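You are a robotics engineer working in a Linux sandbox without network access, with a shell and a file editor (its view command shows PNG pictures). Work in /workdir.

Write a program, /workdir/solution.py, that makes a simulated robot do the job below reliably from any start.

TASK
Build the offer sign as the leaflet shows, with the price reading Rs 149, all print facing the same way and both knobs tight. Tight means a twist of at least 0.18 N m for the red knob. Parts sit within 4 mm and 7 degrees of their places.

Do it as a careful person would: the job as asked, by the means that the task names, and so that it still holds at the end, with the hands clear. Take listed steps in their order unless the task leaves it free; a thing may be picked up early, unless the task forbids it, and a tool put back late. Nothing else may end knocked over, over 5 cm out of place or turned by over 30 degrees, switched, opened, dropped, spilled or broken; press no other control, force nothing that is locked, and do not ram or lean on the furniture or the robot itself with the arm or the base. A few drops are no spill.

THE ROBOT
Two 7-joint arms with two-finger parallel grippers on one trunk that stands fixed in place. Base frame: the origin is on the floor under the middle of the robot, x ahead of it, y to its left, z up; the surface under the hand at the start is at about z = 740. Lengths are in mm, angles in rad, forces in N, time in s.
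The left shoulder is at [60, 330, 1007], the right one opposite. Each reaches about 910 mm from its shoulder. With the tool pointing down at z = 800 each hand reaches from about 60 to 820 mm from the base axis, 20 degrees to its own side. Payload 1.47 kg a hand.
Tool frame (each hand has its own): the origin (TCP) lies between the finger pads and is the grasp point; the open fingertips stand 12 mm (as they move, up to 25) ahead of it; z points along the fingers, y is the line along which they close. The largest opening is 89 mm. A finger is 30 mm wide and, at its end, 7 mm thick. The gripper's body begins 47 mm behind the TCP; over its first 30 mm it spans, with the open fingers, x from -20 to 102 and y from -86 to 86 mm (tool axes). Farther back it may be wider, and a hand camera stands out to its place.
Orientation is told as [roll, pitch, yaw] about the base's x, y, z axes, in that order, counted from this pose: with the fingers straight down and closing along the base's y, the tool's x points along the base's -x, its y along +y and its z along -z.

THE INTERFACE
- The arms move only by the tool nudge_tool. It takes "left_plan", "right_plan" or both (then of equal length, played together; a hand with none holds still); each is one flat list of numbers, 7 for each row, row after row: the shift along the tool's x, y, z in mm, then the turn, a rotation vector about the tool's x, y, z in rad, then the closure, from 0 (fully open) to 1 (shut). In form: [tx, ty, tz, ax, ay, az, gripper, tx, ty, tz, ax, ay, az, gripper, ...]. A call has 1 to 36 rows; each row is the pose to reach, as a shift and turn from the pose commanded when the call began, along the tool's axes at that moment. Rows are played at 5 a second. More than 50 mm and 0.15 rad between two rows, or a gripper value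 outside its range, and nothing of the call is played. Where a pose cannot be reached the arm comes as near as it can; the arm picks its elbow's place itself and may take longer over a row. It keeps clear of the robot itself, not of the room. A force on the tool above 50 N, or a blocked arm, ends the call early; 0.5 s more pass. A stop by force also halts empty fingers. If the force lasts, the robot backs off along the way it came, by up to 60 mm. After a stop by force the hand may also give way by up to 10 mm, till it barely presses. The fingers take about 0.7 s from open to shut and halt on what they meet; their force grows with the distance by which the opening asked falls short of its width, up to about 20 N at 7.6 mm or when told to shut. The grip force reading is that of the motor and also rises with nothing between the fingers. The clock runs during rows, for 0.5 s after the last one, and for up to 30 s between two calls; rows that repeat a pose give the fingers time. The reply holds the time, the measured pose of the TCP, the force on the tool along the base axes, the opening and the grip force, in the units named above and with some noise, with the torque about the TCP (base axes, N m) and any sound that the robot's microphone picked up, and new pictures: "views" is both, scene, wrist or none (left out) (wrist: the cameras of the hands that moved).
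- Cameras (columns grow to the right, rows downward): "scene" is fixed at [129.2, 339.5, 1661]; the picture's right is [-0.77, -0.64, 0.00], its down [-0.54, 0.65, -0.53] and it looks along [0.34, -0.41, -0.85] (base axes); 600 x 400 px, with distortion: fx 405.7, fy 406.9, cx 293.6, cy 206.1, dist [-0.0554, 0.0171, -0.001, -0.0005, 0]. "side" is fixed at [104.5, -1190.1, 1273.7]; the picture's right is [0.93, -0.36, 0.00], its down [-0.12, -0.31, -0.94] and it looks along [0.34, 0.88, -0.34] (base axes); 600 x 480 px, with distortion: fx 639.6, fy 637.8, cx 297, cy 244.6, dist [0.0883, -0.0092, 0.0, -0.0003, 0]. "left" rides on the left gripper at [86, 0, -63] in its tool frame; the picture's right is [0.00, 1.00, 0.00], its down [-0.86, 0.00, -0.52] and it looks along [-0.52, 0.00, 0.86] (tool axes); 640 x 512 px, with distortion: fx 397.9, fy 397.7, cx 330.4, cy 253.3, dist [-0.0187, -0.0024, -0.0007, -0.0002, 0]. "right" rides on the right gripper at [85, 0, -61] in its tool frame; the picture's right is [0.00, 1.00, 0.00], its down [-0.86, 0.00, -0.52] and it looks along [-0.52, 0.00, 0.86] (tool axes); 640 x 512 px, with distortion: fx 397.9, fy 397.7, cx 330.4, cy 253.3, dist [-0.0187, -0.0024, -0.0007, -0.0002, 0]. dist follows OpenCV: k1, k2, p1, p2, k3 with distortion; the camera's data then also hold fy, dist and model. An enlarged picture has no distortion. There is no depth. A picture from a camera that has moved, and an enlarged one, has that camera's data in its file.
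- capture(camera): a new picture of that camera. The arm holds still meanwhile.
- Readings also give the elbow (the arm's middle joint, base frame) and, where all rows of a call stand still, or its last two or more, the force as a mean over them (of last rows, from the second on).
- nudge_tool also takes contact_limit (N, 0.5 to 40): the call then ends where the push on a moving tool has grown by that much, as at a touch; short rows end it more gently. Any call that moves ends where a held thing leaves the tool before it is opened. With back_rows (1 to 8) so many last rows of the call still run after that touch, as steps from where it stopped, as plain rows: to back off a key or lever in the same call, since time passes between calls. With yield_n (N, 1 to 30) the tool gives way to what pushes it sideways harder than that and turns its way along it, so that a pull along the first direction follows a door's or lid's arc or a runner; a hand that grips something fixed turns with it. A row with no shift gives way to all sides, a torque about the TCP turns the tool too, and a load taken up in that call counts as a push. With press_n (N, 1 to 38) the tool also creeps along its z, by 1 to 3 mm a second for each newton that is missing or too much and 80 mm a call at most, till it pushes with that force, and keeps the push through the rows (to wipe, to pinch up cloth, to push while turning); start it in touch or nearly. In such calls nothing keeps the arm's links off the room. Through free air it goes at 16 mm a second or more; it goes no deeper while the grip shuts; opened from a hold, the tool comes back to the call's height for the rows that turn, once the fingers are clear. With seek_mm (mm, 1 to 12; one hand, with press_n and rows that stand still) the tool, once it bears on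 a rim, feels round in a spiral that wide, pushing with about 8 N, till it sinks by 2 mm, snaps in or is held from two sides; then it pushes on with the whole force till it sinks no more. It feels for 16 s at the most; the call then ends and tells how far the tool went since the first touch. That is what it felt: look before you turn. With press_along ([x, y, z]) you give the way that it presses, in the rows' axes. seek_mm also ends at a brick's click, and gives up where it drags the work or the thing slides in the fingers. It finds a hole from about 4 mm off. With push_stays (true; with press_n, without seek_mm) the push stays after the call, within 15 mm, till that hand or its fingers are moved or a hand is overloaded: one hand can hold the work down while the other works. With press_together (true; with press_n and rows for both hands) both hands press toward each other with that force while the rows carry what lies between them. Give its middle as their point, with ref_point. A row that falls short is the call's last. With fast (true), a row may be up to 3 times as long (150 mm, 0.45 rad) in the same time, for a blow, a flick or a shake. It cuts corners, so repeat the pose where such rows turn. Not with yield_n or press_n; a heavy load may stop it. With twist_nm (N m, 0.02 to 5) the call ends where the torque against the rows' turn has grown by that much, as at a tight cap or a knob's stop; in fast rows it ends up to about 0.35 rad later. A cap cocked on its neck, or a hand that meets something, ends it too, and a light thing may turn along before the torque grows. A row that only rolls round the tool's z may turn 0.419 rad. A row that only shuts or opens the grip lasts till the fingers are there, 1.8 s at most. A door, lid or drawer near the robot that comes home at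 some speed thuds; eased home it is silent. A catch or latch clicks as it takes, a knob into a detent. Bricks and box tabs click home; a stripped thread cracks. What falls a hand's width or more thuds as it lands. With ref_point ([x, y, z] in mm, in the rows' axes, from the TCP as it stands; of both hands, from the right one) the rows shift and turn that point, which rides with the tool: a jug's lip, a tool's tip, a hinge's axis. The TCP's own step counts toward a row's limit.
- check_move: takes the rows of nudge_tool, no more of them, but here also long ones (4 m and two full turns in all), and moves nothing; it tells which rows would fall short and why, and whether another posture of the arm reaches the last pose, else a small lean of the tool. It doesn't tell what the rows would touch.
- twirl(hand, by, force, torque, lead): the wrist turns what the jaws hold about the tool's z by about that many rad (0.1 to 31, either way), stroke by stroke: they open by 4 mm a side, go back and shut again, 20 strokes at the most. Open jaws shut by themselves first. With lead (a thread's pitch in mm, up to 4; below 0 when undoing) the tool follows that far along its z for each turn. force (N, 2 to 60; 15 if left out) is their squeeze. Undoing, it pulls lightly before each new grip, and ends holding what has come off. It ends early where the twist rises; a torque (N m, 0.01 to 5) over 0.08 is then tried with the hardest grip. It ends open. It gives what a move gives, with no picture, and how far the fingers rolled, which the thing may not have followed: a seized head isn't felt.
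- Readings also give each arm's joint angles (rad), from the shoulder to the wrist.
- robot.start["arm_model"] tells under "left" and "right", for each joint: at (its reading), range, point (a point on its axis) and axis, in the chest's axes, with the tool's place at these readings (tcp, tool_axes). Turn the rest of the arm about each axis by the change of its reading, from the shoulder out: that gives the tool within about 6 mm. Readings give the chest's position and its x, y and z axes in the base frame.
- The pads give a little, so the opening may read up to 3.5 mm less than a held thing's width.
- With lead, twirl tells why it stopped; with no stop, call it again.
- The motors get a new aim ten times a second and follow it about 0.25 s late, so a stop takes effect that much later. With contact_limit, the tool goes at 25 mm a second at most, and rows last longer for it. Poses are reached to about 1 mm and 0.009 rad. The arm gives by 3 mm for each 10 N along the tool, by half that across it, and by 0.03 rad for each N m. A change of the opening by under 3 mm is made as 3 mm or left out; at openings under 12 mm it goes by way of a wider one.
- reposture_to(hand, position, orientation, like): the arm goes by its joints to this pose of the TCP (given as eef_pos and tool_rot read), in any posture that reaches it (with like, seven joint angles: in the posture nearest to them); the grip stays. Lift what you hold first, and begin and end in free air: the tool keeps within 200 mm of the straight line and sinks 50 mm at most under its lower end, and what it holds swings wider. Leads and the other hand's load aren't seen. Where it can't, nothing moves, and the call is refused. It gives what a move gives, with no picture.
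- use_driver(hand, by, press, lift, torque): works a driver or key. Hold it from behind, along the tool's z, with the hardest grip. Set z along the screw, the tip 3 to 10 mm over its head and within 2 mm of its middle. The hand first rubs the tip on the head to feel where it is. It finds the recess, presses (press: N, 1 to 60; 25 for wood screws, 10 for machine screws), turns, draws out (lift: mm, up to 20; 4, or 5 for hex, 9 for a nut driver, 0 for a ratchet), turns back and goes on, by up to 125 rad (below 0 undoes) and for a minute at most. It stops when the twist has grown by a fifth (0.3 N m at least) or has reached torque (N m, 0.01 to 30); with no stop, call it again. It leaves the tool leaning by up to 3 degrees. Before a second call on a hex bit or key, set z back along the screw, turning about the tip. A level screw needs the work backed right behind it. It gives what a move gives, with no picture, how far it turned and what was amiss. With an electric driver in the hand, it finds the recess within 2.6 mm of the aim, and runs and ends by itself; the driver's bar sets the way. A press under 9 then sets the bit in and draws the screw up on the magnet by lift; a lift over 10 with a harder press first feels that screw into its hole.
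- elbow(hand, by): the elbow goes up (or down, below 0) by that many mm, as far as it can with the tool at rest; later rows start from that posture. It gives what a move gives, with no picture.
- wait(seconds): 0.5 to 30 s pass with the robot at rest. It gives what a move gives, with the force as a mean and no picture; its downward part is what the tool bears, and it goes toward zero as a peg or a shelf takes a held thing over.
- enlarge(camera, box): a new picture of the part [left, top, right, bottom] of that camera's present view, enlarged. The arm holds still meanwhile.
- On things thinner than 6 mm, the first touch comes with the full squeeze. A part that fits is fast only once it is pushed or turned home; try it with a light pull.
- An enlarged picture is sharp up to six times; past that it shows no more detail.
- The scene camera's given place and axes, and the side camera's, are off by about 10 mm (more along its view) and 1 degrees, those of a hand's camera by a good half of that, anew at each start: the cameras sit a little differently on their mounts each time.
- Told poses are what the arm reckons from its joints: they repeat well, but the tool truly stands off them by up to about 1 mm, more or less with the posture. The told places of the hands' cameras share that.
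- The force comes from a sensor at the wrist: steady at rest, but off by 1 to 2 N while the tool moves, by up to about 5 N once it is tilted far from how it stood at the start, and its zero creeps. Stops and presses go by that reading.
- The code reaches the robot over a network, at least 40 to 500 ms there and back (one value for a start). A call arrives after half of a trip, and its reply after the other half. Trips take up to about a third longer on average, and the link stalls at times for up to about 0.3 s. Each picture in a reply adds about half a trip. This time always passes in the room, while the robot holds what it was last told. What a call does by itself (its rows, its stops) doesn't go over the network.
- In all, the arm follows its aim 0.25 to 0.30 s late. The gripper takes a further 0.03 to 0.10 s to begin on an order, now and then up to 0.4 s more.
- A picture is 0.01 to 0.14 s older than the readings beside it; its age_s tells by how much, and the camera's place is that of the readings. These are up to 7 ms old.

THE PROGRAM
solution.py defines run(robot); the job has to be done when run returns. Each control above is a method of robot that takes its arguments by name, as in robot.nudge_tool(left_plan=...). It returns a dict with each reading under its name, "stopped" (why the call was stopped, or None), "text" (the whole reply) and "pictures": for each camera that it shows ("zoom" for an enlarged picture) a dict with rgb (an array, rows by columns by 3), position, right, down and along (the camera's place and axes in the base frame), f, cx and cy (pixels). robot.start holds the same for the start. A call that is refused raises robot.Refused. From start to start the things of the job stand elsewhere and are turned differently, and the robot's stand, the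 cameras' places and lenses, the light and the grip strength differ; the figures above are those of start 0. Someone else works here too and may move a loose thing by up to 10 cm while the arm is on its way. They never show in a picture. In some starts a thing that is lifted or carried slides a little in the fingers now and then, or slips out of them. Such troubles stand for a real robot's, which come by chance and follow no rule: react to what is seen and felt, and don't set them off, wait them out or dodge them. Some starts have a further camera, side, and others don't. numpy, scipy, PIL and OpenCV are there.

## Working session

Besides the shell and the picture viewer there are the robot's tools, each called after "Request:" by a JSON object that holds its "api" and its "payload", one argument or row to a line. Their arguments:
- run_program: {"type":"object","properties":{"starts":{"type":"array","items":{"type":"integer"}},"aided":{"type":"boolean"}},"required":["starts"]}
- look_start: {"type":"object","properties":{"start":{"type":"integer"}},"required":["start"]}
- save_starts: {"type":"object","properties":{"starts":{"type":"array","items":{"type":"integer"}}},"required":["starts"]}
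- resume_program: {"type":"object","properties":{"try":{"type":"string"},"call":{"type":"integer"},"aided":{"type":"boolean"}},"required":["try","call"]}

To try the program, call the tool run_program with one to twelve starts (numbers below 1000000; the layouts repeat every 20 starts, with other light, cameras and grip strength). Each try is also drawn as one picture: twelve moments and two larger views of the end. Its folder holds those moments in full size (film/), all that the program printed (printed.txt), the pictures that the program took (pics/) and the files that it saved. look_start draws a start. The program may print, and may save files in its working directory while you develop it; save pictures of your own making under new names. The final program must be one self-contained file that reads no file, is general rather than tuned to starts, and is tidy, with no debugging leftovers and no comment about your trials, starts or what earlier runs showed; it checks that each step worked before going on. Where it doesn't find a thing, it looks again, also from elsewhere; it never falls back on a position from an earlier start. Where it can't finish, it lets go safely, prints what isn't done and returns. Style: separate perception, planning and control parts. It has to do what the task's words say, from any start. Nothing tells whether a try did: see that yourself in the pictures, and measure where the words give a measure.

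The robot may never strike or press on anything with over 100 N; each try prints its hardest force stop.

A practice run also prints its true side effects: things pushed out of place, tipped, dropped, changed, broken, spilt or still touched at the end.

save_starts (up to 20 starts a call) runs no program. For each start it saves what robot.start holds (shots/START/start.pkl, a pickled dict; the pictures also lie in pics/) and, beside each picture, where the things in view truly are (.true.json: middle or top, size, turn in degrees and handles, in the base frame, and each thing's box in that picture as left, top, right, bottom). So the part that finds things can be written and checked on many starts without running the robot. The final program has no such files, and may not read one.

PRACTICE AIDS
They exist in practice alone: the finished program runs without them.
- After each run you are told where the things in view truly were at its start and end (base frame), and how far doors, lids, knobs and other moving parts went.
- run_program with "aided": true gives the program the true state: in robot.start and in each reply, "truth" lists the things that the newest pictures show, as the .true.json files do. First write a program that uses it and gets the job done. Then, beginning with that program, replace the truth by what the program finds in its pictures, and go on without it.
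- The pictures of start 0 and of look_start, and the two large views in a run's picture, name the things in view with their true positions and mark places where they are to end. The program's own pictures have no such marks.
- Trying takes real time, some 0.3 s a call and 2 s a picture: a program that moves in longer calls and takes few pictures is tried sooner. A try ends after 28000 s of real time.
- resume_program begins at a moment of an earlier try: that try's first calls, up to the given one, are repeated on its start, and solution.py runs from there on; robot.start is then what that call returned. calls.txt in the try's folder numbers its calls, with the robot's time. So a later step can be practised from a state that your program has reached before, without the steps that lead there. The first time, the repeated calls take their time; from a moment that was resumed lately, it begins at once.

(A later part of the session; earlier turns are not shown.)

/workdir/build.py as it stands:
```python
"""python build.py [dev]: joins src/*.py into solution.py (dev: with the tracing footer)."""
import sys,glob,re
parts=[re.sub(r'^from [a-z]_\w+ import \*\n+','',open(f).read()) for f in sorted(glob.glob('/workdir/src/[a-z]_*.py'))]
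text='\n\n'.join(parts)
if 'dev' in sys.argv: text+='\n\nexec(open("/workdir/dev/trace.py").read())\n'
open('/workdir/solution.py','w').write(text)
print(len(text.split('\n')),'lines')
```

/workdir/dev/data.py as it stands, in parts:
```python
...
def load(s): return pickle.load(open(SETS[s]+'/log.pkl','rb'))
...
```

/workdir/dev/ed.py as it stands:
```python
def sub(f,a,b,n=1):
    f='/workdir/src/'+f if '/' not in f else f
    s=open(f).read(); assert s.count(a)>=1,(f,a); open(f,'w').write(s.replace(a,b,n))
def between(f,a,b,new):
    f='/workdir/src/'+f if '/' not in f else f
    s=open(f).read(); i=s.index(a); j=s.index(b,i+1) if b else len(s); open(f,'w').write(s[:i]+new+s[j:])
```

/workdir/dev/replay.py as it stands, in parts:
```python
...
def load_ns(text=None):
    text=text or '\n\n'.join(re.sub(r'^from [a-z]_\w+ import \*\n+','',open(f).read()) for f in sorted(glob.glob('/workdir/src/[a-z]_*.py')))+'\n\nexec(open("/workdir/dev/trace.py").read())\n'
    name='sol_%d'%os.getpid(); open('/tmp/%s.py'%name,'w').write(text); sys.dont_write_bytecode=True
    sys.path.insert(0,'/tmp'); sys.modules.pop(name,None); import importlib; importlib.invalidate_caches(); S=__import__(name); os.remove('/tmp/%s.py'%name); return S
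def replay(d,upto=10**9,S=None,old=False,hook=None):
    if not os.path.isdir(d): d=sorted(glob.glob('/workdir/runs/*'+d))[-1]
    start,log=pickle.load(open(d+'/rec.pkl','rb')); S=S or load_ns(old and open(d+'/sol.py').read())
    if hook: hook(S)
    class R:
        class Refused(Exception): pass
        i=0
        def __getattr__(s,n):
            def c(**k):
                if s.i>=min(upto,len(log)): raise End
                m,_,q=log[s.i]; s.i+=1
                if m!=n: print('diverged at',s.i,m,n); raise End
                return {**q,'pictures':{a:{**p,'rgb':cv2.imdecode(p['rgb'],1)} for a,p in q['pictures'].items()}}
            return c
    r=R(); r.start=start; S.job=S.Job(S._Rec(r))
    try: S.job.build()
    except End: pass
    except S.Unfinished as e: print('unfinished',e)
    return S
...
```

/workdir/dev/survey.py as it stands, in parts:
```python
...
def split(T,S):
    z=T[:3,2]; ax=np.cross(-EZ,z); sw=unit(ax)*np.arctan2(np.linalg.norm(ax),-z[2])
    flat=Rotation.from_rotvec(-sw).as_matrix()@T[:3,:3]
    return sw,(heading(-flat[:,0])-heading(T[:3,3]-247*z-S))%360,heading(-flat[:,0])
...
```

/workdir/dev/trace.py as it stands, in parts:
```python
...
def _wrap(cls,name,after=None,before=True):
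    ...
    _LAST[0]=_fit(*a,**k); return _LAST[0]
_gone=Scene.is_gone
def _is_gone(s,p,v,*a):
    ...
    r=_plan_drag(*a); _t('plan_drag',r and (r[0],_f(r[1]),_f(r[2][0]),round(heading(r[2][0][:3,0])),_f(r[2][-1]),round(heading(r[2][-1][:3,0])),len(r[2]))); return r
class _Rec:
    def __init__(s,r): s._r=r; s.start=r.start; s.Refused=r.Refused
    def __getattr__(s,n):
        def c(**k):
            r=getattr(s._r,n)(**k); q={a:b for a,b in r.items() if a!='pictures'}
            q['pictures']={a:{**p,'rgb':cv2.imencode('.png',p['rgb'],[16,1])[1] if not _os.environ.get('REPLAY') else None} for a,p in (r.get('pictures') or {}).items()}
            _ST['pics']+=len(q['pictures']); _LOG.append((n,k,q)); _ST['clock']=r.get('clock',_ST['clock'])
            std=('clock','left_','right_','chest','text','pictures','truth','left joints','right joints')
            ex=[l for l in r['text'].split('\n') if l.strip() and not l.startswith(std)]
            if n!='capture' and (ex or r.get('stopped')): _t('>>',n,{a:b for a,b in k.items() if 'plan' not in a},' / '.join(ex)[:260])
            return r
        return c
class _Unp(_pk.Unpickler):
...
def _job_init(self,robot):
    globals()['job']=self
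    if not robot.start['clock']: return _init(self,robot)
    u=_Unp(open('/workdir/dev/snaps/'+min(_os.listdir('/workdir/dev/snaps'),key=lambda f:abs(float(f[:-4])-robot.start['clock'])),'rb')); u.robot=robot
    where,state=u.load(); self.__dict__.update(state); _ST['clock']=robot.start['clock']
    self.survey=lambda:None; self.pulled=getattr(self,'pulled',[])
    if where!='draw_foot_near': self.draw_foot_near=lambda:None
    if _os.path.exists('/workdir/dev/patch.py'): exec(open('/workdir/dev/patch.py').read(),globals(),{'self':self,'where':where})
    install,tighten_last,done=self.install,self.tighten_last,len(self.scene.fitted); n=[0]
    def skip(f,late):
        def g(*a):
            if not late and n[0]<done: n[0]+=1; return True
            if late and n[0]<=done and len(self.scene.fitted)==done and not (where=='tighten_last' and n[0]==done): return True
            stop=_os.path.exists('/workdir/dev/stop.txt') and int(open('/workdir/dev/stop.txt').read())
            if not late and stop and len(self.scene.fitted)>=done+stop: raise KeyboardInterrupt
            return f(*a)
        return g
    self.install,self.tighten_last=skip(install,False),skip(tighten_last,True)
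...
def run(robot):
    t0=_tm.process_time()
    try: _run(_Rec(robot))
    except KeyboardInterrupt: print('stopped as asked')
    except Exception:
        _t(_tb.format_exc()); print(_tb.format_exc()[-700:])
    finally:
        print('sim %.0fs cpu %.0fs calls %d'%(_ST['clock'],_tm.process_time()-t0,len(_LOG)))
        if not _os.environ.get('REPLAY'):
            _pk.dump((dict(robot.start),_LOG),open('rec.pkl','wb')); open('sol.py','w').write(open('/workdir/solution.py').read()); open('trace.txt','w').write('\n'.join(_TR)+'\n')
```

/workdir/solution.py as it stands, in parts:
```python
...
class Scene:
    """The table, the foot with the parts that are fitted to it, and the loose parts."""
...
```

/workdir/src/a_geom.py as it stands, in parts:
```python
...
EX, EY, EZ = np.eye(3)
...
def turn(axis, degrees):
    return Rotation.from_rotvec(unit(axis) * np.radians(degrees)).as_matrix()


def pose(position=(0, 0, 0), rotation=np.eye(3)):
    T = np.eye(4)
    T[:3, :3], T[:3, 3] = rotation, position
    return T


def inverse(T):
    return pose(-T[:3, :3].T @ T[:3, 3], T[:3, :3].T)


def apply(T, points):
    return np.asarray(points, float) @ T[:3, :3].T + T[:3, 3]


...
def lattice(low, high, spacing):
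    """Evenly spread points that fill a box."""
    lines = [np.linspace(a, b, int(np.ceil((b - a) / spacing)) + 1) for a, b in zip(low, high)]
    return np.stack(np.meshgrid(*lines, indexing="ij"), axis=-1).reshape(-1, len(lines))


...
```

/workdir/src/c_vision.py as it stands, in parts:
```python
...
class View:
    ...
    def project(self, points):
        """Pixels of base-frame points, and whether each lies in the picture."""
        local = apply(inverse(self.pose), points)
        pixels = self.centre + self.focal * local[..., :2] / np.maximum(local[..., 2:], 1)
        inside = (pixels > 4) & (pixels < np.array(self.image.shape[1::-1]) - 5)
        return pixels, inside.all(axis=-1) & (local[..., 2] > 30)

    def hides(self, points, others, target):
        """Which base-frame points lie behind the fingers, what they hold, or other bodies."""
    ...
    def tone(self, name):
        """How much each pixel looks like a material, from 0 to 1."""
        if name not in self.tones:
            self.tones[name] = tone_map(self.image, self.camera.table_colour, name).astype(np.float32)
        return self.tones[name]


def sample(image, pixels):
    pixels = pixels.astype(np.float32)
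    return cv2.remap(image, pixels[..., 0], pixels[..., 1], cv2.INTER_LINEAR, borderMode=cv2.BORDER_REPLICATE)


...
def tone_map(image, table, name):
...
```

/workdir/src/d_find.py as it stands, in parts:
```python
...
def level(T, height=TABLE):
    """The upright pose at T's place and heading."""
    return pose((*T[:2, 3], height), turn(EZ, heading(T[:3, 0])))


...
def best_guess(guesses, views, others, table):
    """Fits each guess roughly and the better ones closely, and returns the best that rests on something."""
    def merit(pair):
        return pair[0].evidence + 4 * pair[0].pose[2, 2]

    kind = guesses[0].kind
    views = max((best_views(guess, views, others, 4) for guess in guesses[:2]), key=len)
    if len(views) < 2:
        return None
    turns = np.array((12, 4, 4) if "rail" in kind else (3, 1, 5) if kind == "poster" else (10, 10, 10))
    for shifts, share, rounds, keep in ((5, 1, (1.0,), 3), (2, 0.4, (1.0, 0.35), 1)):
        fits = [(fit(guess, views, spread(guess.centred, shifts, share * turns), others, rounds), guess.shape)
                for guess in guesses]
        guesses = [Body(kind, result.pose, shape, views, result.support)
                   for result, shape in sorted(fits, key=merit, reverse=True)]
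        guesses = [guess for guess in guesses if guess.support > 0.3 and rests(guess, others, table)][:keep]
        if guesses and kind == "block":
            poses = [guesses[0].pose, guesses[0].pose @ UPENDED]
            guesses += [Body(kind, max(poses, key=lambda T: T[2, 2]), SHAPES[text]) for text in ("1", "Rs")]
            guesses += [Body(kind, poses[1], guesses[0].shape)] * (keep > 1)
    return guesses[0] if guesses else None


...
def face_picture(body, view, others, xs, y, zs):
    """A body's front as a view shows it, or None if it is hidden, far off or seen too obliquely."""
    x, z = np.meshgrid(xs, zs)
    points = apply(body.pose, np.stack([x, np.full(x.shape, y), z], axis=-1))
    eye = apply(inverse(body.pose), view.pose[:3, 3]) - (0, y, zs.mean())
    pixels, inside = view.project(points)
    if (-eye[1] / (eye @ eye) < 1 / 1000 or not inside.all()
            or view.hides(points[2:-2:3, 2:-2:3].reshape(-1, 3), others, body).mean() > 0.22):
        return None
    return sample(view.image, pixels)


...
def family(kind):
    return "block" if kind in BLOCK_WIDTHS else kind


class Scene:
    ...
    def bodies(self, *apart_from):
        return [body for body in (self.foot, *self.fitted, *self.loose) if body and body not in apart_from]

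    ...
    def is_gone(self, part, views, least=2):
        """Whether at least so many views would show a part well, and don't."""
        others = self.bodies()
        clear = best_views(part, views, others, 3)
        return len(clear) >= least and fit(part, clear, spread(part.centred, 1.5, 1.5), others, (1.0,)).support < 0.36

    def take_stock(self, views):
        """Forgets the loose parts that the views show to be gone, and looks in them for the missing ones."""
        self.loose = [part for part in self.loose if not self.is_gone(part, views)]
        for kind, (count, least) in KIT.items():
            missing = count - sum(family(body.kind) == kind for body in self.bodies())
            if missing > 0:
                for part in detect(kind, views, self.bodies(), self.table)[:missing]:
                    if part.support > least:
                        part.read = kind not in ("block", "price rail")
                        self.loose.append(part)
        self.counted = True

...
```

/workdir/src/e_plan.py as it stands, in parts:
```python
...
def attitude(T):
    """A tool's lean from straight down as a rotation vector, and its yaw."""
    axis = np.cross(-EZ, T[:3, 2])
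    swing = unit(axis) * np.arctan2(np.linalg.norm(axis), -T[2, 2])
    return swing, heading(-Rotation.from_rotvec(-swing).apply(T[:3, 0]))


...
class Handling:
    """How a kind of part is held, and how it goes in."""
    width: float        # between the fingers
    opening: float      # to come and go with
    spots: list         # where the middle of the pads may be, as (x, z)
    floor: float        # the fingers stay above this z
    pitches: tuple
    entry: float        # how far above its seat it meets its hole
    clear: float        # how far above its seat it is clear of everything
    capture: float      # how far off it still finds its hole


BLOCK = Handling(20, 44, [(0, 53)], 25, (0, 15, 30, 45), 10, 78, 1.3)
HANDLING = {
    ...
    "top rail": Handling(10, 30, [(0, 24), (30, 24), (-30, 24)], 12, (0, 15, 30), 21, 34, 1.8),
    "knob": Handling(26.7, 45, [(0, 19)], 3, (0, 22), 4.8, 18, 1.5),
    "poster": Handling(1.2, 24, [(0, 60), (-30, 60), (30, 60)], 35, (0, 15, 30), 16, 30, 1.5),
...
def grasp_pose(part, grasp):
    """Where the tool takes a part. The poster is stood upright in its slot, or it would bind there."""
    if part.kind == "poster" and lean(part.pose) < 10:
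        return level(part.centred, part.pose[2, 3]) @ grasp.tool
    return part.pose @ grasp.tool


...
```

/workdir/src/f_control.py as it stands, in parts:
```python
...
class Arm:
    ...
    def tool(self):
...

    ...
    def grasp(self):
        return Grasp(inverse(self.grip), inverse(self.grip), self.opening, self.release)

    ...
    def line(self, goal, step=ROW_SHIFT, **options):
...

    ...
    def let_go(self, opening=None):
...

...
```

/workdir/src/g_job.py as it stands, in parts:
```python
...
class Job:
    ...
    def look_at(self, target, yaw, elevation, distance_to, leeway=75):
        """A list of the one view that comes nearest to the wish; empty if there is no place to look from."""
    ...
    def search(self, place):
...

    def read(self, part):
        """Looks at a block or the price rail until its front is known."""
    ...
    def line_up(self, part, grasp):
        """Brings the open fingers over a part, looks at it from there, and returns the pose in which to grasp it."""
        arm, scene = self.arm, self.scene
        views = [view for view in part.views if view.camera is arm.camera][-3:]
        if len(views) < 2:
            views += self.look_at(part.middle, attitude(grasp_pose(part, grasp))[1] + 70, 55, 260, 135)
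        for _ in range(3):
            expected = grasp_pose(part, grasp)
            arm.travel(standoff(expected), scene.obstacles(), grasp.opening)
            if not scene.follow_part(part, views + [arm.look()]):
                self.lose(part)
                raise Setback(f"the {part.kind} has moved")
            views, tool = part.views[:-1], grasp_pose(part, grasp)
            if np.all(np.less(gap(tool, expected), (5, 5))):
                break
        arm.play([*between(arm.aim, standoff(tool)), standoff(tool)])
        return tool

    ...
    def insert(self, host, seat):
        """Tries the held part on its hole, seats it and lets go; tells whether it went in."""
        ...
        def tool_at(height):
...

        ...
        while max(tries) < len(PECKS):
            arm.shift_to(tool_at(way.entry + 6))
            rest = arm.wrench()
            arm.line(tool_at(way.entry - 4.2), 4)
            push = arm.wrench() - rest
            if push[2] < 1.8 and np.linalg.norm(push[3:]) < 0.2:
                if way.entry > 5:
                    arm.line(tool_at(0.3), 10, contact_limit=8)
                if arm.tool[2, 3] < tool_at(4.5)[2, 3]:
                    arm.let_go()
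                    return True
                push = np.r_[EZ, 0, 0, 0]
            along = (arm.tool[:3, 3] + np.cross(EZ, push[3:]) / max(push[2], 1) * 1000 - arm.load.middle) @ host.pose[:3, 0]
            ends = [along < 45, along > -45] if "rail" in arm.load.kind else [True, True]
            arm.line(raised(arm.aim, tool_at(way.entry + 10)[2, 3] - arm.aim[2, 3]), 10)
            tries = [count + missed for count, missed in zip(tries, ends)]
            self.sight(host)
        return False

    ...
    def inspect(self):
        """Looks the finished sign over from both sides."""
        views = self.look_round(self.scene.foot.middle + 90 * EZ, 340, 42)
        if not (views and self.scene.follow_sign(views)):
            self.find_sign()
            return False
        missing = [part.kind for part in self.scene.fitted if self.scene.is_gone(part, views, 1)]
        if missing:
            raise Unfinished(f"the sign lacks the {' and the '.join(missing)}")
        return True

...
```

```bash
cd /workdir; n=$(grep -n "didn't close" runs/036_start86/trace.txt | cut -d: -f1); sed -n "$((n-9)),$((n+8))p" runs/036_start86/trace.txt | grep -v "follow foot" | cut -c1-230; echo ...;  m=$(grep -n "install poster" runs/036_start86/trace.txt | head -1| cut -d: -f1); sed -n "$m,\$p" runs/036_start86/trace.txt | grep -v "follow foot\|gone?" | cut -c1-170
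```

```text
 1121 #617 p95 install knob top rail [100.0,0,16.2]
 1121 #617 p95  pick knob@[561.1, -207.8, 753.2] y-4 l0 G([0, 0, 32] a[0.0, 0.0, -1.0] w27)
 1126 #620 p96   follow knob s0.87 c1.00 [0.92 0.9  0.95] [49 39 75] d [0.  0.3 0. ] [-0.3  0.1 -0.2]
 1131 #623 p96   = wrench [1.5, -0.4, 0.2, 0.07, 0.23, -0.01] at [562.0, -208.1, 777.1] w44.5
 1132 #624 p96   = set_fingers 0 -> 0.0 19.7N
 1134 #625 p96   = set_fingers 45 -> 45.2 0.2N
 1135 #626 p96   lose knob@[561.2, -207.5, 753.2] y-4 l0
 1135 #626 p96    search [561.17, -207.48, 753.25]
 1148 #633 p98     = take_stock poster@[759.2, -267.1, 778.2] y-95 l2 s0.90 | 5@[689.9, -260.5, 780.9] y-95 l2 s0.72 | 7@[607.0, -327.2, 780.2] y-95 l0 s0.59 | knob@[628.6, -215.8, 753.2] y9 l1 s0.80
 1148 #633 p98   !! Setback the fingers didn't close on the knob
 1148 #633 p98 recover
 1152 #635 p98  = set_fingers 89 -> 88.9 0.0N
 1153 #636 p98 install knob top rail [100.0,0,16.2]
 1153 #636 p98  pick knob@[628.6, -215.8, 753.2] y9 l1 G([0, 0, 32] a[0.0, 0.0, -1.0] w27)
 1160 #640 p99   follow knob s0.84 c1.00 [0.89 0.92 0.89] [40 40 75] d [0.2 0.2 0.1] [ 0.1 -0.5  1.6]
 1165 #642 p99   >> nudge_tool {'contact_limit': 6} stopped in row 3 (right hand): the force on the tool changed by as much as was asked; the commanded pose now lies on the row's line, as far along as the tool got
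 1166 #643 p99   = wrench [1.2, -0.6, 0.5, 0.06, 0.21, 0.0] at [629.5, -215.1, 780.6] w45.2
 1167 #644 p99   = set_fingers 0 -> 28.1 27.7N
...
 1450 #791 p103 install poster top rail [0,0,10]
 1450 #791 p103  pick poster@[759.2, -267.1, 778.2] y-95 l2 G([30, 0, 73] a[0.0, 0.0, -1.0] w1)
 1455 #794 p104   follow poster s0.70 c1.00 [0.91 0.97 0.95 0.32] [ 99  79  70 145] d [ 0.2  0.5 -0.9] [-1.2 -0.7 -0.7]
 1455 #794 p104   follow poster s0.68 c1.00 [0.72] [147] d [10.1 -3.3  0. ] [-0.   0.2  0.7]
 1457 #797 p105   follow poster s0.85 c1.00 [0.91] [145] d [-0.1  1.8 -0. ] [-0.1  0.3 -1.8]
 1462 #800 p105   = wrench [1.7, -0.6, 0.4, 0.11, 0.25, -0.03] at [767.7, -300.1, 815.9] w23.9
 1464 #801 p105   = set_fingers 0 -> 0.8 23.4N
 1466 #803 p105   = wrench [1.5, -0.9, -0.1, 0.15, 0.23, -0.02] at [767.5, -300.3, 833.1] w0.8
 1469 #806 p106  insert top rail@[610.2, -19.7, 900.0] y-175 l0 [0.0, 0.0, 10.0]
 1475 #810 p107   follow top rail s0.93 c1.00 [0.98] [190] d [-0.   0.7  0. ] [-0.   0.   0.4]
 1478 #812 p107   = wrench [1.9, -0.2, 0.4, 0.05, 0.29, -0.02] at [580.3, -22.1, 991.4] w0.8
 1480 #814 p107   = wrench [1.8, -0.5, 1.6, 0.12, 0.04, -0.01] at [580.7, -22.8, 982.2] w0.8
 1482 #817 p108   follow top rail s0.93 c1.00 [0.99] [167] d [-0.   0.2  0. ] [-0.1  0.   0.1]
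 1485 #819 p108   = wrench [2.1, -0.4, 0.1, 0.09, 0.31, -0.03] at [580.6, -24.2, 991.7] w0.8
 1487 #821 p108   = wrench [1.9, -0.7, 1.1, 0.15, 0.17, -0.02] at [580.5, -23.9, 982.4] w0.8
 1491 #825 p109   follow top rail s0.93 c1.00 [0.98] [188] d [-0.   0.6  0. ] [-0.  0.  0.]
 1493 #827 p109   = wrench [1.7, -0.5, 0.0, 0.08, 0.25, -0.02] at [580.3, -21.3, 992.3] w0.8
 1496 #829 p109   = wrench [1.9, -0.4, 0.0, 0.07, 0.29, -0.01] at [580.8, -22.4, 981.7] w0.8
 1499 #831 p109   = set_fingers 24 -> 23.9 0.0N
 1499 #831 p109  confirm poster@[610.4, -20.9, 932.1] y-174 l0
 1505 #837 p111   follow poster s0.80 c1.00 [0.81 0.84] [141 186] d [-6.3 -2.6  4.2] [-4.   6.2  0.3]
 1505 #837 p111   !! Setback the poster isn't seated
 1505 #837 p111 recover
 1508 #839 p111  = set_fingers 89 -> 88.9 0.1N
 1509 #840 p111 install poster top rail [0,0,10]
 1509 #840 p111  pick poster@[616.3, -18.1, 936.3] y-174 l7 G([30, 0, 73] a[0.0, 0.0, -1.0] w1)
 1513 #843 p112   follow poster s0.92 c1.00 [1.   0.86 1.  ] [130 187 104] d [-0.1  1.   0.5] [3.9 0.1 0. ]
 1518 #846 p112   = wrench [1.6, -0.6, 0.1, 0.11, 0.24, -0.01] at [586.7, -22.0, 974.4] w24.4
 1520 #847 p112   = set_fingers 0 -> 0.8 23.9N
 1522 #849 p112   = wrench [1.5, -0.8, 0.1, 0.12, 0.23, -0.02] at [586.7, -21.9, 992.5] w0.8
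 1525 #852 p113  insert top rail@[610.2, -21.2, 900.1] y-174 l0 [0.0, 0.0, 10.0]
 1527 #855 p114   follow top rail s0.69 c1.00 [0.73] [170] d [-0.  -0.8  0. ] [ 0.1  0.  -0.1]
 1529 #857 p114   = wrench [1.4, -0.7, 0.0, 0.11, 0.21, -0.02] at [580.5, -22.5, 991.4] w0.8
 1532 #859 p114   = wrench [1.7, -0.6, 0.2, 0.13, 0.26, -0.01] at [580.5, -23.3, 981.2] w0.8
 1534 #861 p114   = set_fingers 24 -> 23.9 0.1N
 1534 #861 p114  confirm poster@[610.4, -20.1, 932.1] y-174 l0
 1541 #867 p116   follow poster s0.81 c1.00 [0.9 0.8] [130 187] d [-0.2 -1.5  5.5] [-2.1  6.   0.4]
 1541 #867 p116   !! Setback the poster isn't seated
 1541 #867 p116 recover
 1544 #869 p116  = set_fingers 89 -> 88.9 0.0N
 1545 #870 p116 install poster top rail [0,0,10]
 1545 #870 p116  pick poster@[610.0, -18.8, 937.6] y-174 l6 G([30, 0, 73] a[0.0, 0.0, -1.0] w1)
 1549 #873 p117   follow poster s0.92 c1.00 [1.   0.89 0.99] [108 187 107] d [-0.1  0.8 -0.8] [ 1.6 -0.1 -0. ]
 1554 #876 p117   = wrench [1.6, -0.5, 0.4, 0.08, 0.24, -0.01] at [580.8, -22.5, 975.0] w23.7
 1556 #877 p117   = set_fingers 0 -> 0.8 23.4N
 1558 #879 p117   = wrench [1.6, -1.2, -0.4, 0.19, 0.24, -0.02] at [580.3, -22.7, 992.7] w0.8
 1561 #882 p118  insert top rail@[609.9, -20.3, 900.1] y-174 l0 [0.0, 0.0, 10.0]
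 1563 #885 p119   follow top rail s0.73 c1.00 [0.76] [193] d [ 0.  -0.4  0. ] [0.1 0.  0. ]
 1565 #887 p119   = wrench [1.3, -0.9, 0.4, 0.14, 0.21, -0.01] at [581.7, -22.3, 992.2] w0.8
 1568 #889 p119   = wrench [1.5, -0.9, 0.0, 0.15, 0.22, 0.0] at [580.9, -21.9, 982.0] w0.8
 1572 #893 p120   follow top rail s0.94 c1.00 [0.99] [188] d [-0.   0.6  0. ] [-0.  0.  0.]
 1574 #895 p120   = wrench [1.6, -0.8, -0.2, 0.13, 0.25, -0.02] at [581.2, -24.3, 991.8] w0.8
 1576 #897 p120   = wrench [1.4, -0.5, 0.2, 0.16, 0.22, -0.03] at [581.2, -23.7, 982.6] w0.8
 1579 #899 p120   = set_fingers 24 -> 23.9 0.1N
 1579 #899 p120  confirm poster@[610.3, -20.1, 932.2] y-174 l0
 1586 #905 p122   follow poster s0.89 c1.00 [1.   0.88] [100 188] d [1.  0.7 0.5] [1.4 0.2 0.2]
 1586 #905 p122 inspect
 1600 #912 p124 park right
 1607 #914 p124  unwind
```

```bash
cd /workdir; cat > dev/pecks2.py <<'E'
import sys,re,numpy as np
for d in sys.argv[1:]:
    T=open(d+'/trace.txt').read().split('\n')
    for i,l in enumerate(T):
        m=re.search(r'p\d+ install (.*?) (foot|price rail|top rail) \[',l)
        if m: kind=m[1]
        if re.search(r'p\d+  pick ',l): pick=l.split('pick')[1]
        if re.search(r'p\d+  insert ',l):
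            yaw=np.radians(float(re.search(r' y(-?\d+)',l)[1])); R=np.array([[np.cos(yaw),np.sin(yaw),0],[-np.sin(yaw),np.cos(yaw),0],[0,0,1]])
            W=[];F=[]
            for l2 in T[i+1:]:
                if not re.search(r'p\d+   ',l2): break
                m=re.search(r'wrench (\[.*?\]) at (\[.*?\])',l2)
                if m: W.append((np.array(eval(m[1])),np.array(eval(m[2]))))
                m=re.search(r'follow (.*?) s(\S+) ',l2)
                if m and m[1]!='foot': F.append(m[1][:2]+m[2])
            if len(W)>7:
                print(d[-2:],kind,pick,F[:6])
                print('   ',' '.join('(%.1f,%.1f|%.0f,%.0fN)'%(*(R@(a[1]-W[0][1]))[:2],(b[1]-a[1])[2],(b[0]-a[0])[2]) for a,b in zip(W[::2],W[1::2])))
E
python dev/pecks2.py runs/029_start6[1389] runs/032_start76 runs/036_start{85,86,91,81,97,94} | cut -c1-420
```

```text
63 price rail  price rail@[527.4, 355.4, 763.8] y-20 l0 G([-25, 0, 28] a[0.0, 0.0, -1.0] w26) ['pr0.79', 'pr0.80', 'pr0.82', 'pr0.79', 'pr0.77', 'pr0.80']
    (0.0,0.0|-7,4N) (-1.3,1.1|-10,3N) (-0.1,1.7|-4,8N) (0.5,-1.2|-5,8N) (-0.4,0.7|-5,7N) (1.1,-1.0|-10,0N)
63 knob  knob@[417.7, -305.1, 754.9] y0 l0 G([0, 0, 32] a[0.0, 0.0, -1.0] w27) ['kn0.77', 'to0.83', 'kn0.78', 'to0.77', 'kn0.75', 'to0.82']
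    (0.0,0.0|-6,8N) (-0.6,1.7|-6,8N) (-0.9,-1.3|-6,8N) (-1.5,0.6|-6,8N) (0.8,-0.5|-6,8N) (-1.8,-1.2|-6,8N) (1.0,1.1|-11,0N)
69 price rail  price rail@[518.9, 257.9, 763.6] y6 l0 G([-25, 0, 28] a[0.0, 0.0, -1.0] w26) ['pr0.55', 'pr0.56', 'pr0.58', 'pr0.61', 'pr0.59', 'pr0.56']
    (0.0,0.0|-4,9N) (-0.4,0.6|-4,8N) (0.0,-2.0|-3,8N) (-0.0,-0.6|-4,8N) (3.3,-2.2|-8,5N) (4.3,-2.1|-7,4N) (2.0,-2.3|-5,8N) (5.0,-0.1|-10,0N)
76 1  1@[652.3, -190.1, 780.2] y-94 l0 G([0, 0, 66] a[0.0, 0.0, -1.0] w20) ['10.70', 'pr0.80', '10.54', 'pr0.30', '10.56', 'pr0.28']
    (0.0,0.0|-4,10N) (-0.6,0.6|-4,10N) (-0.7,-1.3|-4,10N) (-2.5,0.9|-4,9N) (0.1,-0.8|-4,10N) (-1.6,-0.4|-5,9N) (0.2,0.8|-4,8N) (-3.0,-0.2|-11,0N)
85 price rail  price rail@[508.3, 294.7, 763.6] y168 l0 G([25, 0, 28] a[0.0, 0.0, -1.0] w26) ['pr0.80', 'pr0.83', 'pr0.79', 'pr0.78', 'pr0.79']
    (0.0,0.0|-8,5N) (0.5,1.2|-7,5N) (0.2,-1.0|-8,5N) (0.4,0.8|-11,0N)
85 9  9@[459.5, -234.0, 783.5] y-96 l0 G([0, 0, 66] a[0.0, 0.0, -1.0] w20) ['90.56', 'pr0.91', '90.53', 'pr0.82', '90.55', 'pr0.81']
    (0.0,0.0|-8,4N) (-0.6,1.4|-9,3N) (-0.1,-1.3|-9,3N) (-1.5,-0.3|-9,3N) (0.5,-0.5|-9,2N) (-0.9,-0.7|-9,3N) (-4.8,-0.7|-1,18N) (-1.8,1.7|-5,9N) (3.6,0.9|-10,-0N)
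86 1  1@[696.3, -189.0, 780.3] y-97 l0 G([0, 0, 66] a[0.0, 0.0, -1.0] w20) ['10.59', 'pr0.79', '10.40', 'pr0.80', '10.41', 'pr0.58']
    (0.0,0.0|-6,6N) (0.0,1.2|-6,7N) (-0.2,-0.8|-6,6N) (-2.0,0.2|-6,6N) (0.5,-0.2|-6,6N) (-1.3,-0.8|-6,7N) (0.5,0.6|-5,5N) (-3.0,0.2|-10,0N)
91 4  4@[556.9, -234.8, 781.4] y-97 l0 G([0, 0, 66] a[0.0, 0.0, -1.0] w20) ['40.72', 'pr0.71', '40.60', 'pr0.00', '40.50', 'pr0.00']
    (0.0,0.0|-1,13N) (0.8,0.9|-1,12N) (0.1,-1.1|-1,12N) (-0.8,0.6|-1,12N) (1.5,0.1|-2,12N) (-0.7,-0.1|-1,11N) (1.1,0.8|-2,12N) (-2.0,-0.4|-2,12N) (2.4,-0.1|-2,11N) (-1.1,1.6|-2,10N) (1.0,-2.7|-3,9N) (-2.0,-1.6|-3,11N) (-1.0,2.6|-5,6N) (-1.0,2.1|-11,0N)
81 knob  knob@[570.8, -342.5, 753.8] y0 l1 G([0, 0, 32] a[0.0, 0.0, -1.0] w27) ['kn0.89', 'to0.85', 'kn0.89', 'to0.85', 'kn0.89', 'to0.85']
    (0.0,0.0|-7,7N) (0.1,0.6|-6,7N) (0.3,-1.9|-6,7N) (-1.2,-0.2|-6,7N) (1.4,-1.5|-10,0N)
97 knob  knob@[451.6, -236.4, 753.6] y-3 l1 G([0, 0, 32] a[0.0, 0.0, -1.0] w27) ['kn0.82', 'to0.85', 'kn0.81', 'to0.86', 'kn0.82', 'to0.85']
    (0.0,0.0|-6,6N) (0.3,1.5|-7,6N) (-0.2,-2.1|-6,5N) (-1.2,0.4|-7,6N) (1.5,-0.9|-7,5N) (-1.7,-1.4|-10,0N)
94 knob  knob@[521.8, -223.0, 754.3] y2 l1 G([0, 0, 32] a[0.0, 0.0, -1.0] w27) ['kn0.74', 'to0.90', 'kn0.77', 'to0.88', 'kn0.74', 'to0.90']
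    (0.0,0.0|-6,7N) (0.2,1.9|-5,8N) (0.1,-0.5|-6,8N) (-0.5,0.9|-5,8N) (1.2,-0.7|-6,7N) (-0.5,-0.8|-5,8N) (3.0,1.4|-5,7N) (-1.0,0.0|-5,8N) (4.1,0.8|-5,7N) (-0.4,2.8|-5,7N) (2.6,-2.5|-5,8N) (-0.7,-2.2|-5,7N) (2.5,2.4|-5,7N) (1.4,3.2|-5,7N) (1.2,-2.6|-5,8N)
```

```bash
cd /workdir; ls -la --time-style=full-iso runs/036_start90 runs/036_start90/* 2>/dev/null | head -12; ls -ld --time-style=full-iso runs/036_start*/film.png | cut -c30-; ls -ld --time-style=full-iso runs/036_start*/solution.py | cut -c30-; df -h /workdir /tmp | cut -c1-80; du -sh runs /tmp
```

```text
-rw-r--r-- 1 agent agent      0 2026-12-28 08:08:09.889833161 +0000 runs/036_start90/printed.txt
-rw-r--r-- 1 agent agent 105228 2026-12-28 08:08:09.388489440 +0000 runs/036_start90/solution.py

runs/036_start90:
total 148
drwxr-xr-x  4 agent agent   4096 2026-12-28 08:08:09.965833158 +0000 .
drwxr-xr-x 87 agent agent   4096 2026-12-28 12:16:12.561164797 +0000 ..
drwxr-xr-x  2 agent agent  28672 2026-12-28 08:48:25.249724690 +0000 .link
drwxr-xr-x  2 agent agent   4096 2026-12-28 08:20:48.602779835 +0000 pics
-rw-r--r--  1 agent agent      0 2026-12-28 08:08:09.889833161 +0000 printed.txt
-rw-r--r--  1 agent agent 105228 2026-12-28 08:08:09.388489440 +0000 solution.py

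595 1970-01-01 00:00:00.000000000 +0000 runs/036_start81/film.png
922 1970-01-01 00:00:00.000000000 +0000 runs/036_start82/film.png
618 1970-01-01 00:00:00.000000000 +0000 runs/036_start83/film.png
023 1970-01-01 00:00:00.000000000 +0000 runs/036_start85/film.png
565 1970-01-01 00:00:00.000000000 +0000 runs/036_start86/film.png
862 1970-01-01 00:00:00.000000000 +0000 runs/036_start91/film.png
230 1970-01-01 00:00:00.000000000 +0000 runs/036_start94/film.png
872 1970-01-01 00:00:00.000000000 +0000 runs/036_start95/film.png
939 1970-01-01 00:00:00.000000000 +0000 runs/036_start96/film.png
307 1970-01-01 00:00:00.000000000 +0000 runs/036_start97/film.png
28 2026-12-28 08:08:24.958837354 +0000 runs/036_start81/solution.py
28 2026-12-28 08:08:09.542826434 +0000 runs/036_start82/solution.py
28 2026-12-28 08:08:09.691781076 +0000 runs/036_start83/solution.py
28 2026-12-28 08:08:08.904096142 +0000 runs/036_start85/solution.py
28 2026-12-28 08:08:24.101630509 +0000 runs/036_start86/solution.py
28 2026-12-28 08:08:09.388489440 +0000 runs/036_start90/solution.py
28 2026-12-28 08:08:39.958781551 +0000 runs/036_start91/solution.py
28 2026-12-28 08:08:22.879100061 +0000 runs/036_start94/solution.py
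28 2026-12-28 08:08:39.818161834 +0000 runs/036_start95/solution.py
28 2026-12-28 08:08:24.418392520 +0000 runs/036_start96/solution.py
28 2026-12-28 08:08:39.221179908 +0000 runs/036_start97/solution.py
Filesystem      Size  Used Avail Use% Mounted on
/dev/vda        252G  6.3G   75G   8% /
/dev/vda        252G  6.3G   75G   8% /
4.1G	runs
267M	/tmpdu: cannot read directory '/tmp/bash_tool_fe6930b9-16da-4b9c-b458-f6a5afbd2cd6': Permission denied
```

```bash
cd /workdir; grep -n "clear()\|\.tones" src/*.py | cut -c1-150; sed -n '/^def best_views/,/^def /p' src/d_find.py src/c_vision.py; sed -n '/^def follow(/,/^def /p' src/c_vision.py src/d_find.py; sed -n '/^def read_rail/,/^class /p' src/d_find.py
```

```text
src/c_vision.py:37:        self.tones = {}
src/c_vision.py:61:        if "clear" not in self.tones:
src/c_vision.py:67:            self.tones["clear"] = mask
src/c_vision.py:68:        return self.tones["clear"]
src/c_vision.py:72:        if name not in self.tones:
src/c_vision.py:73:            self.tones[name] = tone_map(self.image, self.camera.table_colour, name).astype(np.float32)
src/c_vision.py:74:        return self.tones[name]
src/c_vision.py:90:    colours = np.concatenate([view.image[::6, ::6][view.clear()[::6, ::6] > 0] for view in views])
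src/c_vision.py:319:    seen = sum(layer(view, view.clear(), height) for view in views)
src/c_vision.py:320:    votes = sum(layer(view, view.clear() * view.tone(tone), height) for view in views)
src/d_find.py:274:        seen = sum(layer(view, view.clear(), TABLE) for view in views) > 0.5
def best_views(body, views, others, count):
    """The views that show most of a body, and largest."""
    points, merits = apply(body.pose, body.shape.core), []
    for view in views:
        inside = view.project(points)[1] & (body.kind != "poster" or faces(view, body.pose))
        share = (inside & ~view.hides(points, others, body)).mean() if inside.any() else 0
        merits.append((share > 0.3) * share ** 2 / np.linalg.norm(body.middle - view.pose[:3, 3]))
    return [views[k] for k in np.argsort(merits)[::-1][:count] if merits[k] > 0]


def rests(body, others, table):
def follow(body, views, others, frame, shifts, turns, wider=4):
    """Fits a body where it is thought to be, or further off if the pictures clearly say so."""
    near = fit(body, views, spread(frame, shifts, turns), others, (0.6,))
    shifts, turns = (np.where(np.greater_equal(sizes, 1), wider, 1) * sizes for sizes in (shifts, turns))
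    far = fit(body, views, spread(frame, shifts, turns), others)
    return far if far.evidence > near.evidence + 0.03 * sum(near.counts) + 2 else near


# =============================================================================
# Perception: maps of the table
# =============================================================================

CELL = 2.5
MAP_X, MAP_Y = np.arange(200, 1040, CELL), np.arange(-680, 680, CELL)
GRID = np.stack(np.meshgrid(MAP_X, MAP_Y, indexing="ij"), axis=-1)


def layer(view, image, height):
def read_rail(body, views, others):
    """The rail's name if stars show on its front, "" if that is plain, or None if no view tells."""
    strengths = []
    for view in views:
        face = face_picture(body, view, others, np.arange(-75.0, 76), -13, np.arange(3.0, 13))
        if face is not None and np.median(tone_map(face, view.camera.table_colour, "red")) > 0.5:
            line = gaussian_filter1d(chroma(face)[0][2:-2].mean(axis=0), 2)
            strengths.append(np.median(line[STARS + 75] - (line[STARS + 63] + line[STARS + 87]) / 2))
    return None if not strengths else "price rail" if max(strengths) > 0.08 else ""


# =============================================================================
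# Perception: the table and what else stands on it
# =============================================================================


def disc(radius):
    return cv2.getStructuringElement(cv2.MORPH_ELLIPSE, (2 * int(radius / CELL) + 1,) * 2)


def footprint(body):
    """The map cells under a body."""
    mask = np.zeros(GRID.shape[:2], np.uint8)
    cells = (apply(body.pose, body.shape.corners)[:, :2] - GRID[0, 0]) / CELL + 0.5
    return cv2.fillConvexPoly(mask, cv2.convexHull(cells[:, ::-1].astype(np.int32)), 1)


def patches(mask, least):
    """The outlines of a mask's patches that cover at least so many square mm."""
    outlines = cv2.findContours(mask.astype(np.uint8), cv2.RETR_EXTERNAL, cv2.CHAIN_APPROX_SIMPLE)[0]
    return [outline for outline in outlines if cv2.contourArea(outline) * CELL ** 2 > least]


class Table:
```

```bash
cd /workdir; cat > /tmp/e1.py <<'E'
import sys; sys.path.insert(0,'/workdir/dev')
from ed import *
V,F,P,J='src/c_vision.py','src/d_find.py','src/e_plan.py','src/g_job.py'
sub(V,'''        if "clear" not in self.tones:
            mask = np.ones(self.image.shape[:2], np.float32)''','''        if "clear" not in self.tones:
            mask = np.ones(self.image.shape[:2], np.uint8)''')
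sub(V,'''        return self.tones["clear"]
''','''        return np.float32(self.tones["clear"])
''')
sub(V,'''            self.tones[name] = tone_map(self.image, self.camera.table_colour, name).astype(np.float32)
        return self.tones[name]
''','''            self.tones[name] = np.uint8(255 * tone_map(self.image, self.camera.table_colour, name) + 0.5)
        return self.tones[name] / np.float32(255)

    def tones_at(self, name, points, others, target):
        """How much each of some base-frame points looks like a material, leaving out the hidden ones."""
        pixels, inside = self.project(points)
        return sample(self.tone(name), pixels[None])[0][inside & ~self.hides(points, others, target)]
''')
sub(V,'''            pixels, inside = view.project(points)
            values.extend(sample(view.tone(tone), pixels[None])[0][inside & ~view.hides(points, others, body)])
''','''            values.extend(view.tones_at(tone, points, others, body))
''')
sub(F,'''    def take_stock(self, views):''','''    def is_lacking(self, part, views):
        """Whether a fitted part has left its place. A block stands in the shade, but hides its red pocket."""
        if family(part.kind) != "block":
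            return self.is_gone(part, views, 1)
        pocket = apply(part.pose, lattice((-12, -6, 10), (12, 6, 10), 3))
        reds = np.concatenate([view.tones_at("red", pocket, self.bodies(), part) for view in views])
        return reds.sum() > 0.6 * len(reds) + 5

    def take_stock(self, views):''')
sub(J,'if self.scene.is_gone(part, views, 1)]','if self.scene.is_lacking(part, views)]')
sub(P,'''        return level(part.centred, part.pose[2, 3]) @ grasp.tool
''','''        upright = pose(rotation=turn(EX, -np.degrees(np.arcsin(part.pose[2, 1]))))
        return part.centred @ upright @ pose(-part.shape.middle) @ grasp.tool
''')
sub(P,'''    capture: float      # how far off it still finds its hole
''','''    capture: float      # how far off it still finds its hole
    skew: float = 0.0   # how far it is turned once seated: a tab that lies flush on a wall can be jolted out
''')
sub(P,'25, (0, 15, 30, 45), 10, 78, 1.3)','25, (0, 15, 30, 45), 10, 78, 1.3, 2.5)')
sub(P,'4.8, 18, 1.5),','4.8, 18, 1.25),')
sub(J,'''                if arm.tool[2, 3] < tool_at(4.5)[2, 3]:
                    arm.let_go()
''','''                if arm.tool[2, 3] < tool_at(4.5)[2, 3]:
                    if way.skew:
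                        arm.line(arm.aim @ arm.grip @ pose(rotation=turn(EZ, way.skew)) @ inverse(arm.grip))
                    arm.let_go()
''')
sub(J,'''        if len(views) < 2:
            views += self.look_at(part.middle, attitude(grasp_pose(part, grasp))[1] + 70, 55, 260, 135)
        for _ in range(3):
            expected = grasp_pose(part, grasp)
''','''        for _ in range(3):
            expected = grasp_pose(part, grasp)
            if len(views) < 2:
                views = views + self.look_at(part.middle, attitude(expected)[1] + 70, 55, 260, 135)
''')
E
python /tmp/e1.py; grep -n "^def family" -A3 src/*.py; grep -n "^def level" -A6 src/a_geom.py
```

```text
src/d_find.py:298:def family(kind):
src/d_find.py-299-    return "block" if kind in BLOCK_WIDTHS else kind
src/d_find.py-300-
src/d_find.py-301-
```

```bash
cd /workdir; python - <<'E'
import sys; sys.path.insert(0,'/workdir/dev')
from ed import *
T='dev/trace.py'
sub(T,"_LOG.append((n,k,q));","_LOG.append(n); _keep((n,k,q));")
sub(T,"class _Rec:","""def _keep(x):
    if not _os.environ.get('REPLAY'):
        with open('rec.part','ab') as f: _pk.dump(x,f)
def _kept():
    if not _LOG: return []
    with open('rec.part','rb') as f: r=[_pk.load(f) for _ in _LOG]
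    _os.remove('rec.part'); return r
class _Rec:""")
sub(T,"_pk.dump((dict(robot.start),_LOG),open('rec.pkl','wb')); open('sol.py','w').write(open('/workdir/solution.py').read()); open('trace.txt','w').write('\\n'.join(_TR)+'\\n')","open('trace.txt','w').write('\\n'.join(_TR)+'\\n'); open('sol.py','w').write(open('/workdir/solution.py').read()); _pk.dump((dict(robot.start),_kept()),open('rec.pkl','wb'))")
sub(T,"_gone=Scene.is_gone","""_wrap(Scene,'is_lacking',lambda s,r,p,v:'%s %s %s'%(p.kind,r,(lambda x:(round(float(x.sum())),len(x)))(np.concatenate([w.tones_at('red',apply(p.pose,lattice((-12,-6,10),(12,6,10),3)),s.bodies(),p) for w in v])) if family(p.kind)=='block' else ''),False) if hasattr(Scene,'is_lacking') else 0
_gone=Scene.is_gone""")
E
cat > dev/t_lack.py <<'E'
import sys; sys.path.insert(0,'/workdir/dev')
from replay import *
import gc
for d in sys.argv[1:]:
    start,log=pickle.load(open(d+'/rec.pkl','rb'))
    def hook(S):
        class Null(list):
            def append(s,x): pass
        S._FITS=Null()
        def gone(s,p,v,*a,g=S.Scene.is_gone):
            if p in s.fitted and S.family(p.kind)=='block' and a:
                pts=S.apply(p.pose,S.lattice((-12,-6,10),(12,6,10),3)); r=[]
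                for w in v:
                    px,ins=w.project(pts); r+=list(S.sample(w.tone('red'),px[None])[0][ins&~w.hides(pts,s.bodies(),p)])
                print(p.kind,round(float(sum(r))),len(r),end=' | ')
            return g(s,p,v,*a)
        S.Scene.is_gone=gone
    replay(d,old=True,hook=hook); print(d); gc.collect()
E
(python dev/t_lack.py runs/036_start82 runs/036_start94 2>&1 | grep -v "!!" | cut -c1-200) & (python dev/t_lack.py runs/036_start85 runs/036_start96 2>&1 | grep -v "!!" | cut -c1-200); wait
```

```text
runs/036_start82
runs/036_start94
runs/036_start85
runs/036_start96
```

```bash
cd /workdir; (python dev/t_lack.py runs/036_start82 runs/036_start94 2>&1 | grep "|" | cut -c1-100) & (python dev/t_lack.py runs/036_start85 runs/036_start97 2>&1 | grep "|" | cut -c1-100); wait
```

```text
Rs 0 0 | 1 0 0 | 4 0 0 | 9 0 0 | 1347s inspect !! the sign lacks the 9
Rs 0 0 | 1 0 0 | 4 0 0 | 9 0 0 | 1469s inspect !! the sign lacks the Rs and the 1 and the 4 and the 
Rs 0 0 | 1 0 0 | 4 0 0 | 9 0 0 | 1490s inspect !! the sign lacks the 9
Rs 0 0 | 1 0 0 | 4 0 0 | 9 0 0 | runs/036_start97
```

```bash
cd /workdir; grep -n "^def hidden" -A10 src/a_geom.py; sed -i 's/(-12, -6, 10), (12, 6, 10)/(-12, -6, 11.5), (12, 6, 11.5)/' src/d_find.py; sed -i 's/(-12,-6,10),(12,6,10)/(-12,-6,11.5),(12,6,11.5)/' dev/trace.py dev/t_lack.py;  (python dev/t_lack.py runs/036_start82 2>&1 | grep "|" | cut -c1-100) & (python dev/t_lack.py runs/036_start94 2>&1 | grep "|" | cut -c1-100); wait
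```

```text
190:def hidden(points, eye, boxes, shrink):
191-    """Which of the points the boxes hide from the eye."""
192-    low, high = boxes[:, 0] + shrink, boxes[:, 1] - shrink
193-    rays = points - eye
194-    slope = 1 / np.where(np.abs(rays) < 1e-9, 1e-9, rays)[:, None]
195-    near, far = (low - eye) * slope, (high - eye) * slope
196-    enter, leave = np.minimum(near, far).max(axis=2), np.maximum(near, far).min(axis=2)
197-    return ((enter < leave) & (enter < 1) & (leave > 0)).any(axis=1)
198-
199-
200-def distance(points, boxes):
Rs 8 58 | 1 0 44 | 4 0 52 | 9 76 77 | 1347s inspect !! the sign lacks the 9
Rs 9 58 | 1 0 48 | 4 0 51 | 9 0 74 | 1469s inspect !! the sign lacks the Rs and the 1 and the 4 and 
```

```bash
cd /workdir; sed -i 's/replay(.036_start82.,300,old=True/replay("036_start82",130,old=False/' /tmp/mem.py; python /tmp/mem.py; echo; sed -n '/^class Table/,/^def family/p' src/d_find.py; sed -n '/^def layer/,$p' src/c_vision.py
```

```text
loaded 144
survey 280 280 | draw_foot_near 263 354 | install 267 354 | install 269 354 | 
class Table:
    """Maps of the table: where it is bare, where parts may lie, its trays, and the clutter on it."""

    def __init__(self, views, foot):
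        plain, wood = tone_slice(views, "table", TABLE), tone_slice(views, "wood", TABLE + 10)
        cores = patches(cv2.morphologyEx(np.uint8(plain > 0.25), cv2.MORPH_OPEN, disc(12)), 1e4)
        top = cv2.fillConvexPoly(np.zeros(plain.shape, np.uint8), cv2.convexHull(np.vstack(cores)), 1)
        self.bare = top & (cv2.dilate(footprint(foot), disc(8)) | (plain > 0.04))
        self.trays = []
        for outline in patches(cv2.morphologyEx(np.uint8(wood > 0.16), cv2.MORPH_OPEN, disc(3)) & top, 1.5e4):
            (column, row), (length, width), angle = cv2.minAreaRect(outline)
            place = pose((*(GRID[0, 0] + CELL * np.array([row, column])), TABLE), turn(EZ, 90 - angle))
            self.trays.append(Body("tray", place, tray_shape(CELL * length, CELL * width)))
        self.raised = sum(map(footprint, self.trays), np.zeros_like(top))
        seen = sum(layer(view, view.clear(), TABLE) for view in views) > 0.5
        clutter = np.maximum.accumulate(top, axis=0) & seen & (self.bare + self.raised == 0)
        clutter = cv2.morphologyEx(cv2.morphologyEx(clutter, cv2.MORPH_CLOSE, disc(6)), cv2.MORPH_OPEN, disc(30))
        self.open = top & (cv2.dilate(clutter, disc(25)) == 0)
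        clouds = []
        for height in np.arange(TABLE + 20, TABLE + 340, 20):
            clutter &= cv2.morphologyEx(np.uint8(tone_slice(views, "table", height) < 0.04), cv2.MORPH_CLOSE, disc(20))
            clouds.append(np.pad(GRID[::5, ::5][clutter[::5, ::5] > 0], ((0, 0), (0, 1)), constant_values=height))
        self.clutter = np.vstack(clouds)

    def tray_under(self, part):
        trays = (tray for tray in self.trays if map_values(cv2.dilate(footprint(tray), disc(15)), part.middle))
        return next(trays, None) if part.bottom > TABLE + 2.5 else None


# =============================================================================
# Perception: what is known of the scene
# =============================================================================

# How many parts of each kind there are, and how well pictures must bear one out.
KIT = {"price rail": (1, 0.6), "top rail": (1, 0.6), "poster": (1, 0.6), "block": (6, 0.42), "post": (2, 0.55),
       "knob": (2, 0.55)}


def family(kind):
def layer(view, image, height):
    """A picture drawn onto a level plane."""
    corner = np.array([[0, CELL, MAP_X[0]], [CELL, 0, MAP_Y[0]], [0, 0, height], [0, 0, 1]])
    lens = np.array([[view.focal, 0, view.centre[0]], [0, view.focal, view.centre[1]], [0, 0, 1]])
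    mapping = lens @ inverse(view.pose)[:3] @ corner
    drawn = cv2.warpPerspective(image, mapping, GRID.shape[1::-1], flags=cv2.INTER_LINEAR | cv2.WARP_INVERSE_MAP)
    ahead = (GRID - view.pose[:2, 3]) @ view.pose[:2, 2] + (height - view.pose[2, 3]) * view.pose[2, 2] > 0
    return drawn * (ahead if drawn.ndim == 2 else ahead[..., None])


def tone_slice(views, tone, height):
    """How much the views agree that a material fills each cell of a level plane."""
    seen = sum(layer(view, view.clear(), height) for view in views)
    votes = sum(layer(view, view.clear() * view.tone(tone), height) for view in views)
    return (votes / (seen + 0.1)) ** 2


def rectangle_kernel(length, width, yaw, border):
    """Weights that average over a turned rectangle, less its surroundings."""
    reach = int((np.hypot(length, width) / 2 + border) / CELL) + 1
    x, y = np.mgrid[-reach:reach + 1, -reach:reach + 1] * CELL
    c, s = np.cos(np.radians(yaw)), np.sin(np.radians(yaw))
    outside = np.maximum(np.abs(c * x + s * y) - length / 2, np.abs(c * y - s * x) - width / 2)
    inner, outer = ramp(-outside, -1, 1), ramp(outside, 1, 3) * ramp(-outside, -border - 1, -border + 1)
    return (inner / inner.sum() - outer / outer.sum()).astype(np.float32)


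def peaks(scores, least, apart, most):
    """The cells of a map's highest peaks."""
    scores, found = scores.copy(), []
    while len(found) < most and scores.max() > least:
        cell = np.unravel_index(scores.argmax(), scores.shape)
        found.append(cell)
        cv2.circle(scores, (int(cell[1]), int(cell[0])), int(apart / CELL), -1, -1)
    return found


def rectangles(plane, length, width, least, most):
    """Places and headings at which a map shows a rectangle."""
    rows, columns = np.nonzero(plane > least)
    if not len(rows):
        return []
    crop = np.s_[max(rows.min() - 8, 0):rows.max() + 9, max(columns.min() - 8, 0):columns.max() + 9]
    yaws = np.arange(0, 180, 5 if length > 100 else 15 if length > width else 180)
    scores = np.array([cv2.filter2D(plane[crop], -1, rectangle_kernel(length, width, yaw, 10),
                                    borderType=cv2.BORDER_CONSTANT) for yaw in yaws])
    cells = peaks(scores.max(axis=0), least, 0.45 * length + 6, most)
    return [(GRID[crop][cell], yaws[scores[:, cell[0], cell[1]].argmax()]) for cell in cells]


def map_values(plane, points):
    cells = (np.asarray(points)[..., :2] - (MAP_X[0], MAP_Y[0])) / CELL + 0.5
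    cells = np.clip(cells, 0, np.array(plane.shape) - 1).astype(int)
    return plane[cells[..., 0], cells[..., 1]]
```

```bash
cd /workdir; ls dev/patch.py dev/stop.txt 2>/dev/null; python build.py dev
```

```text
2277 lines
```

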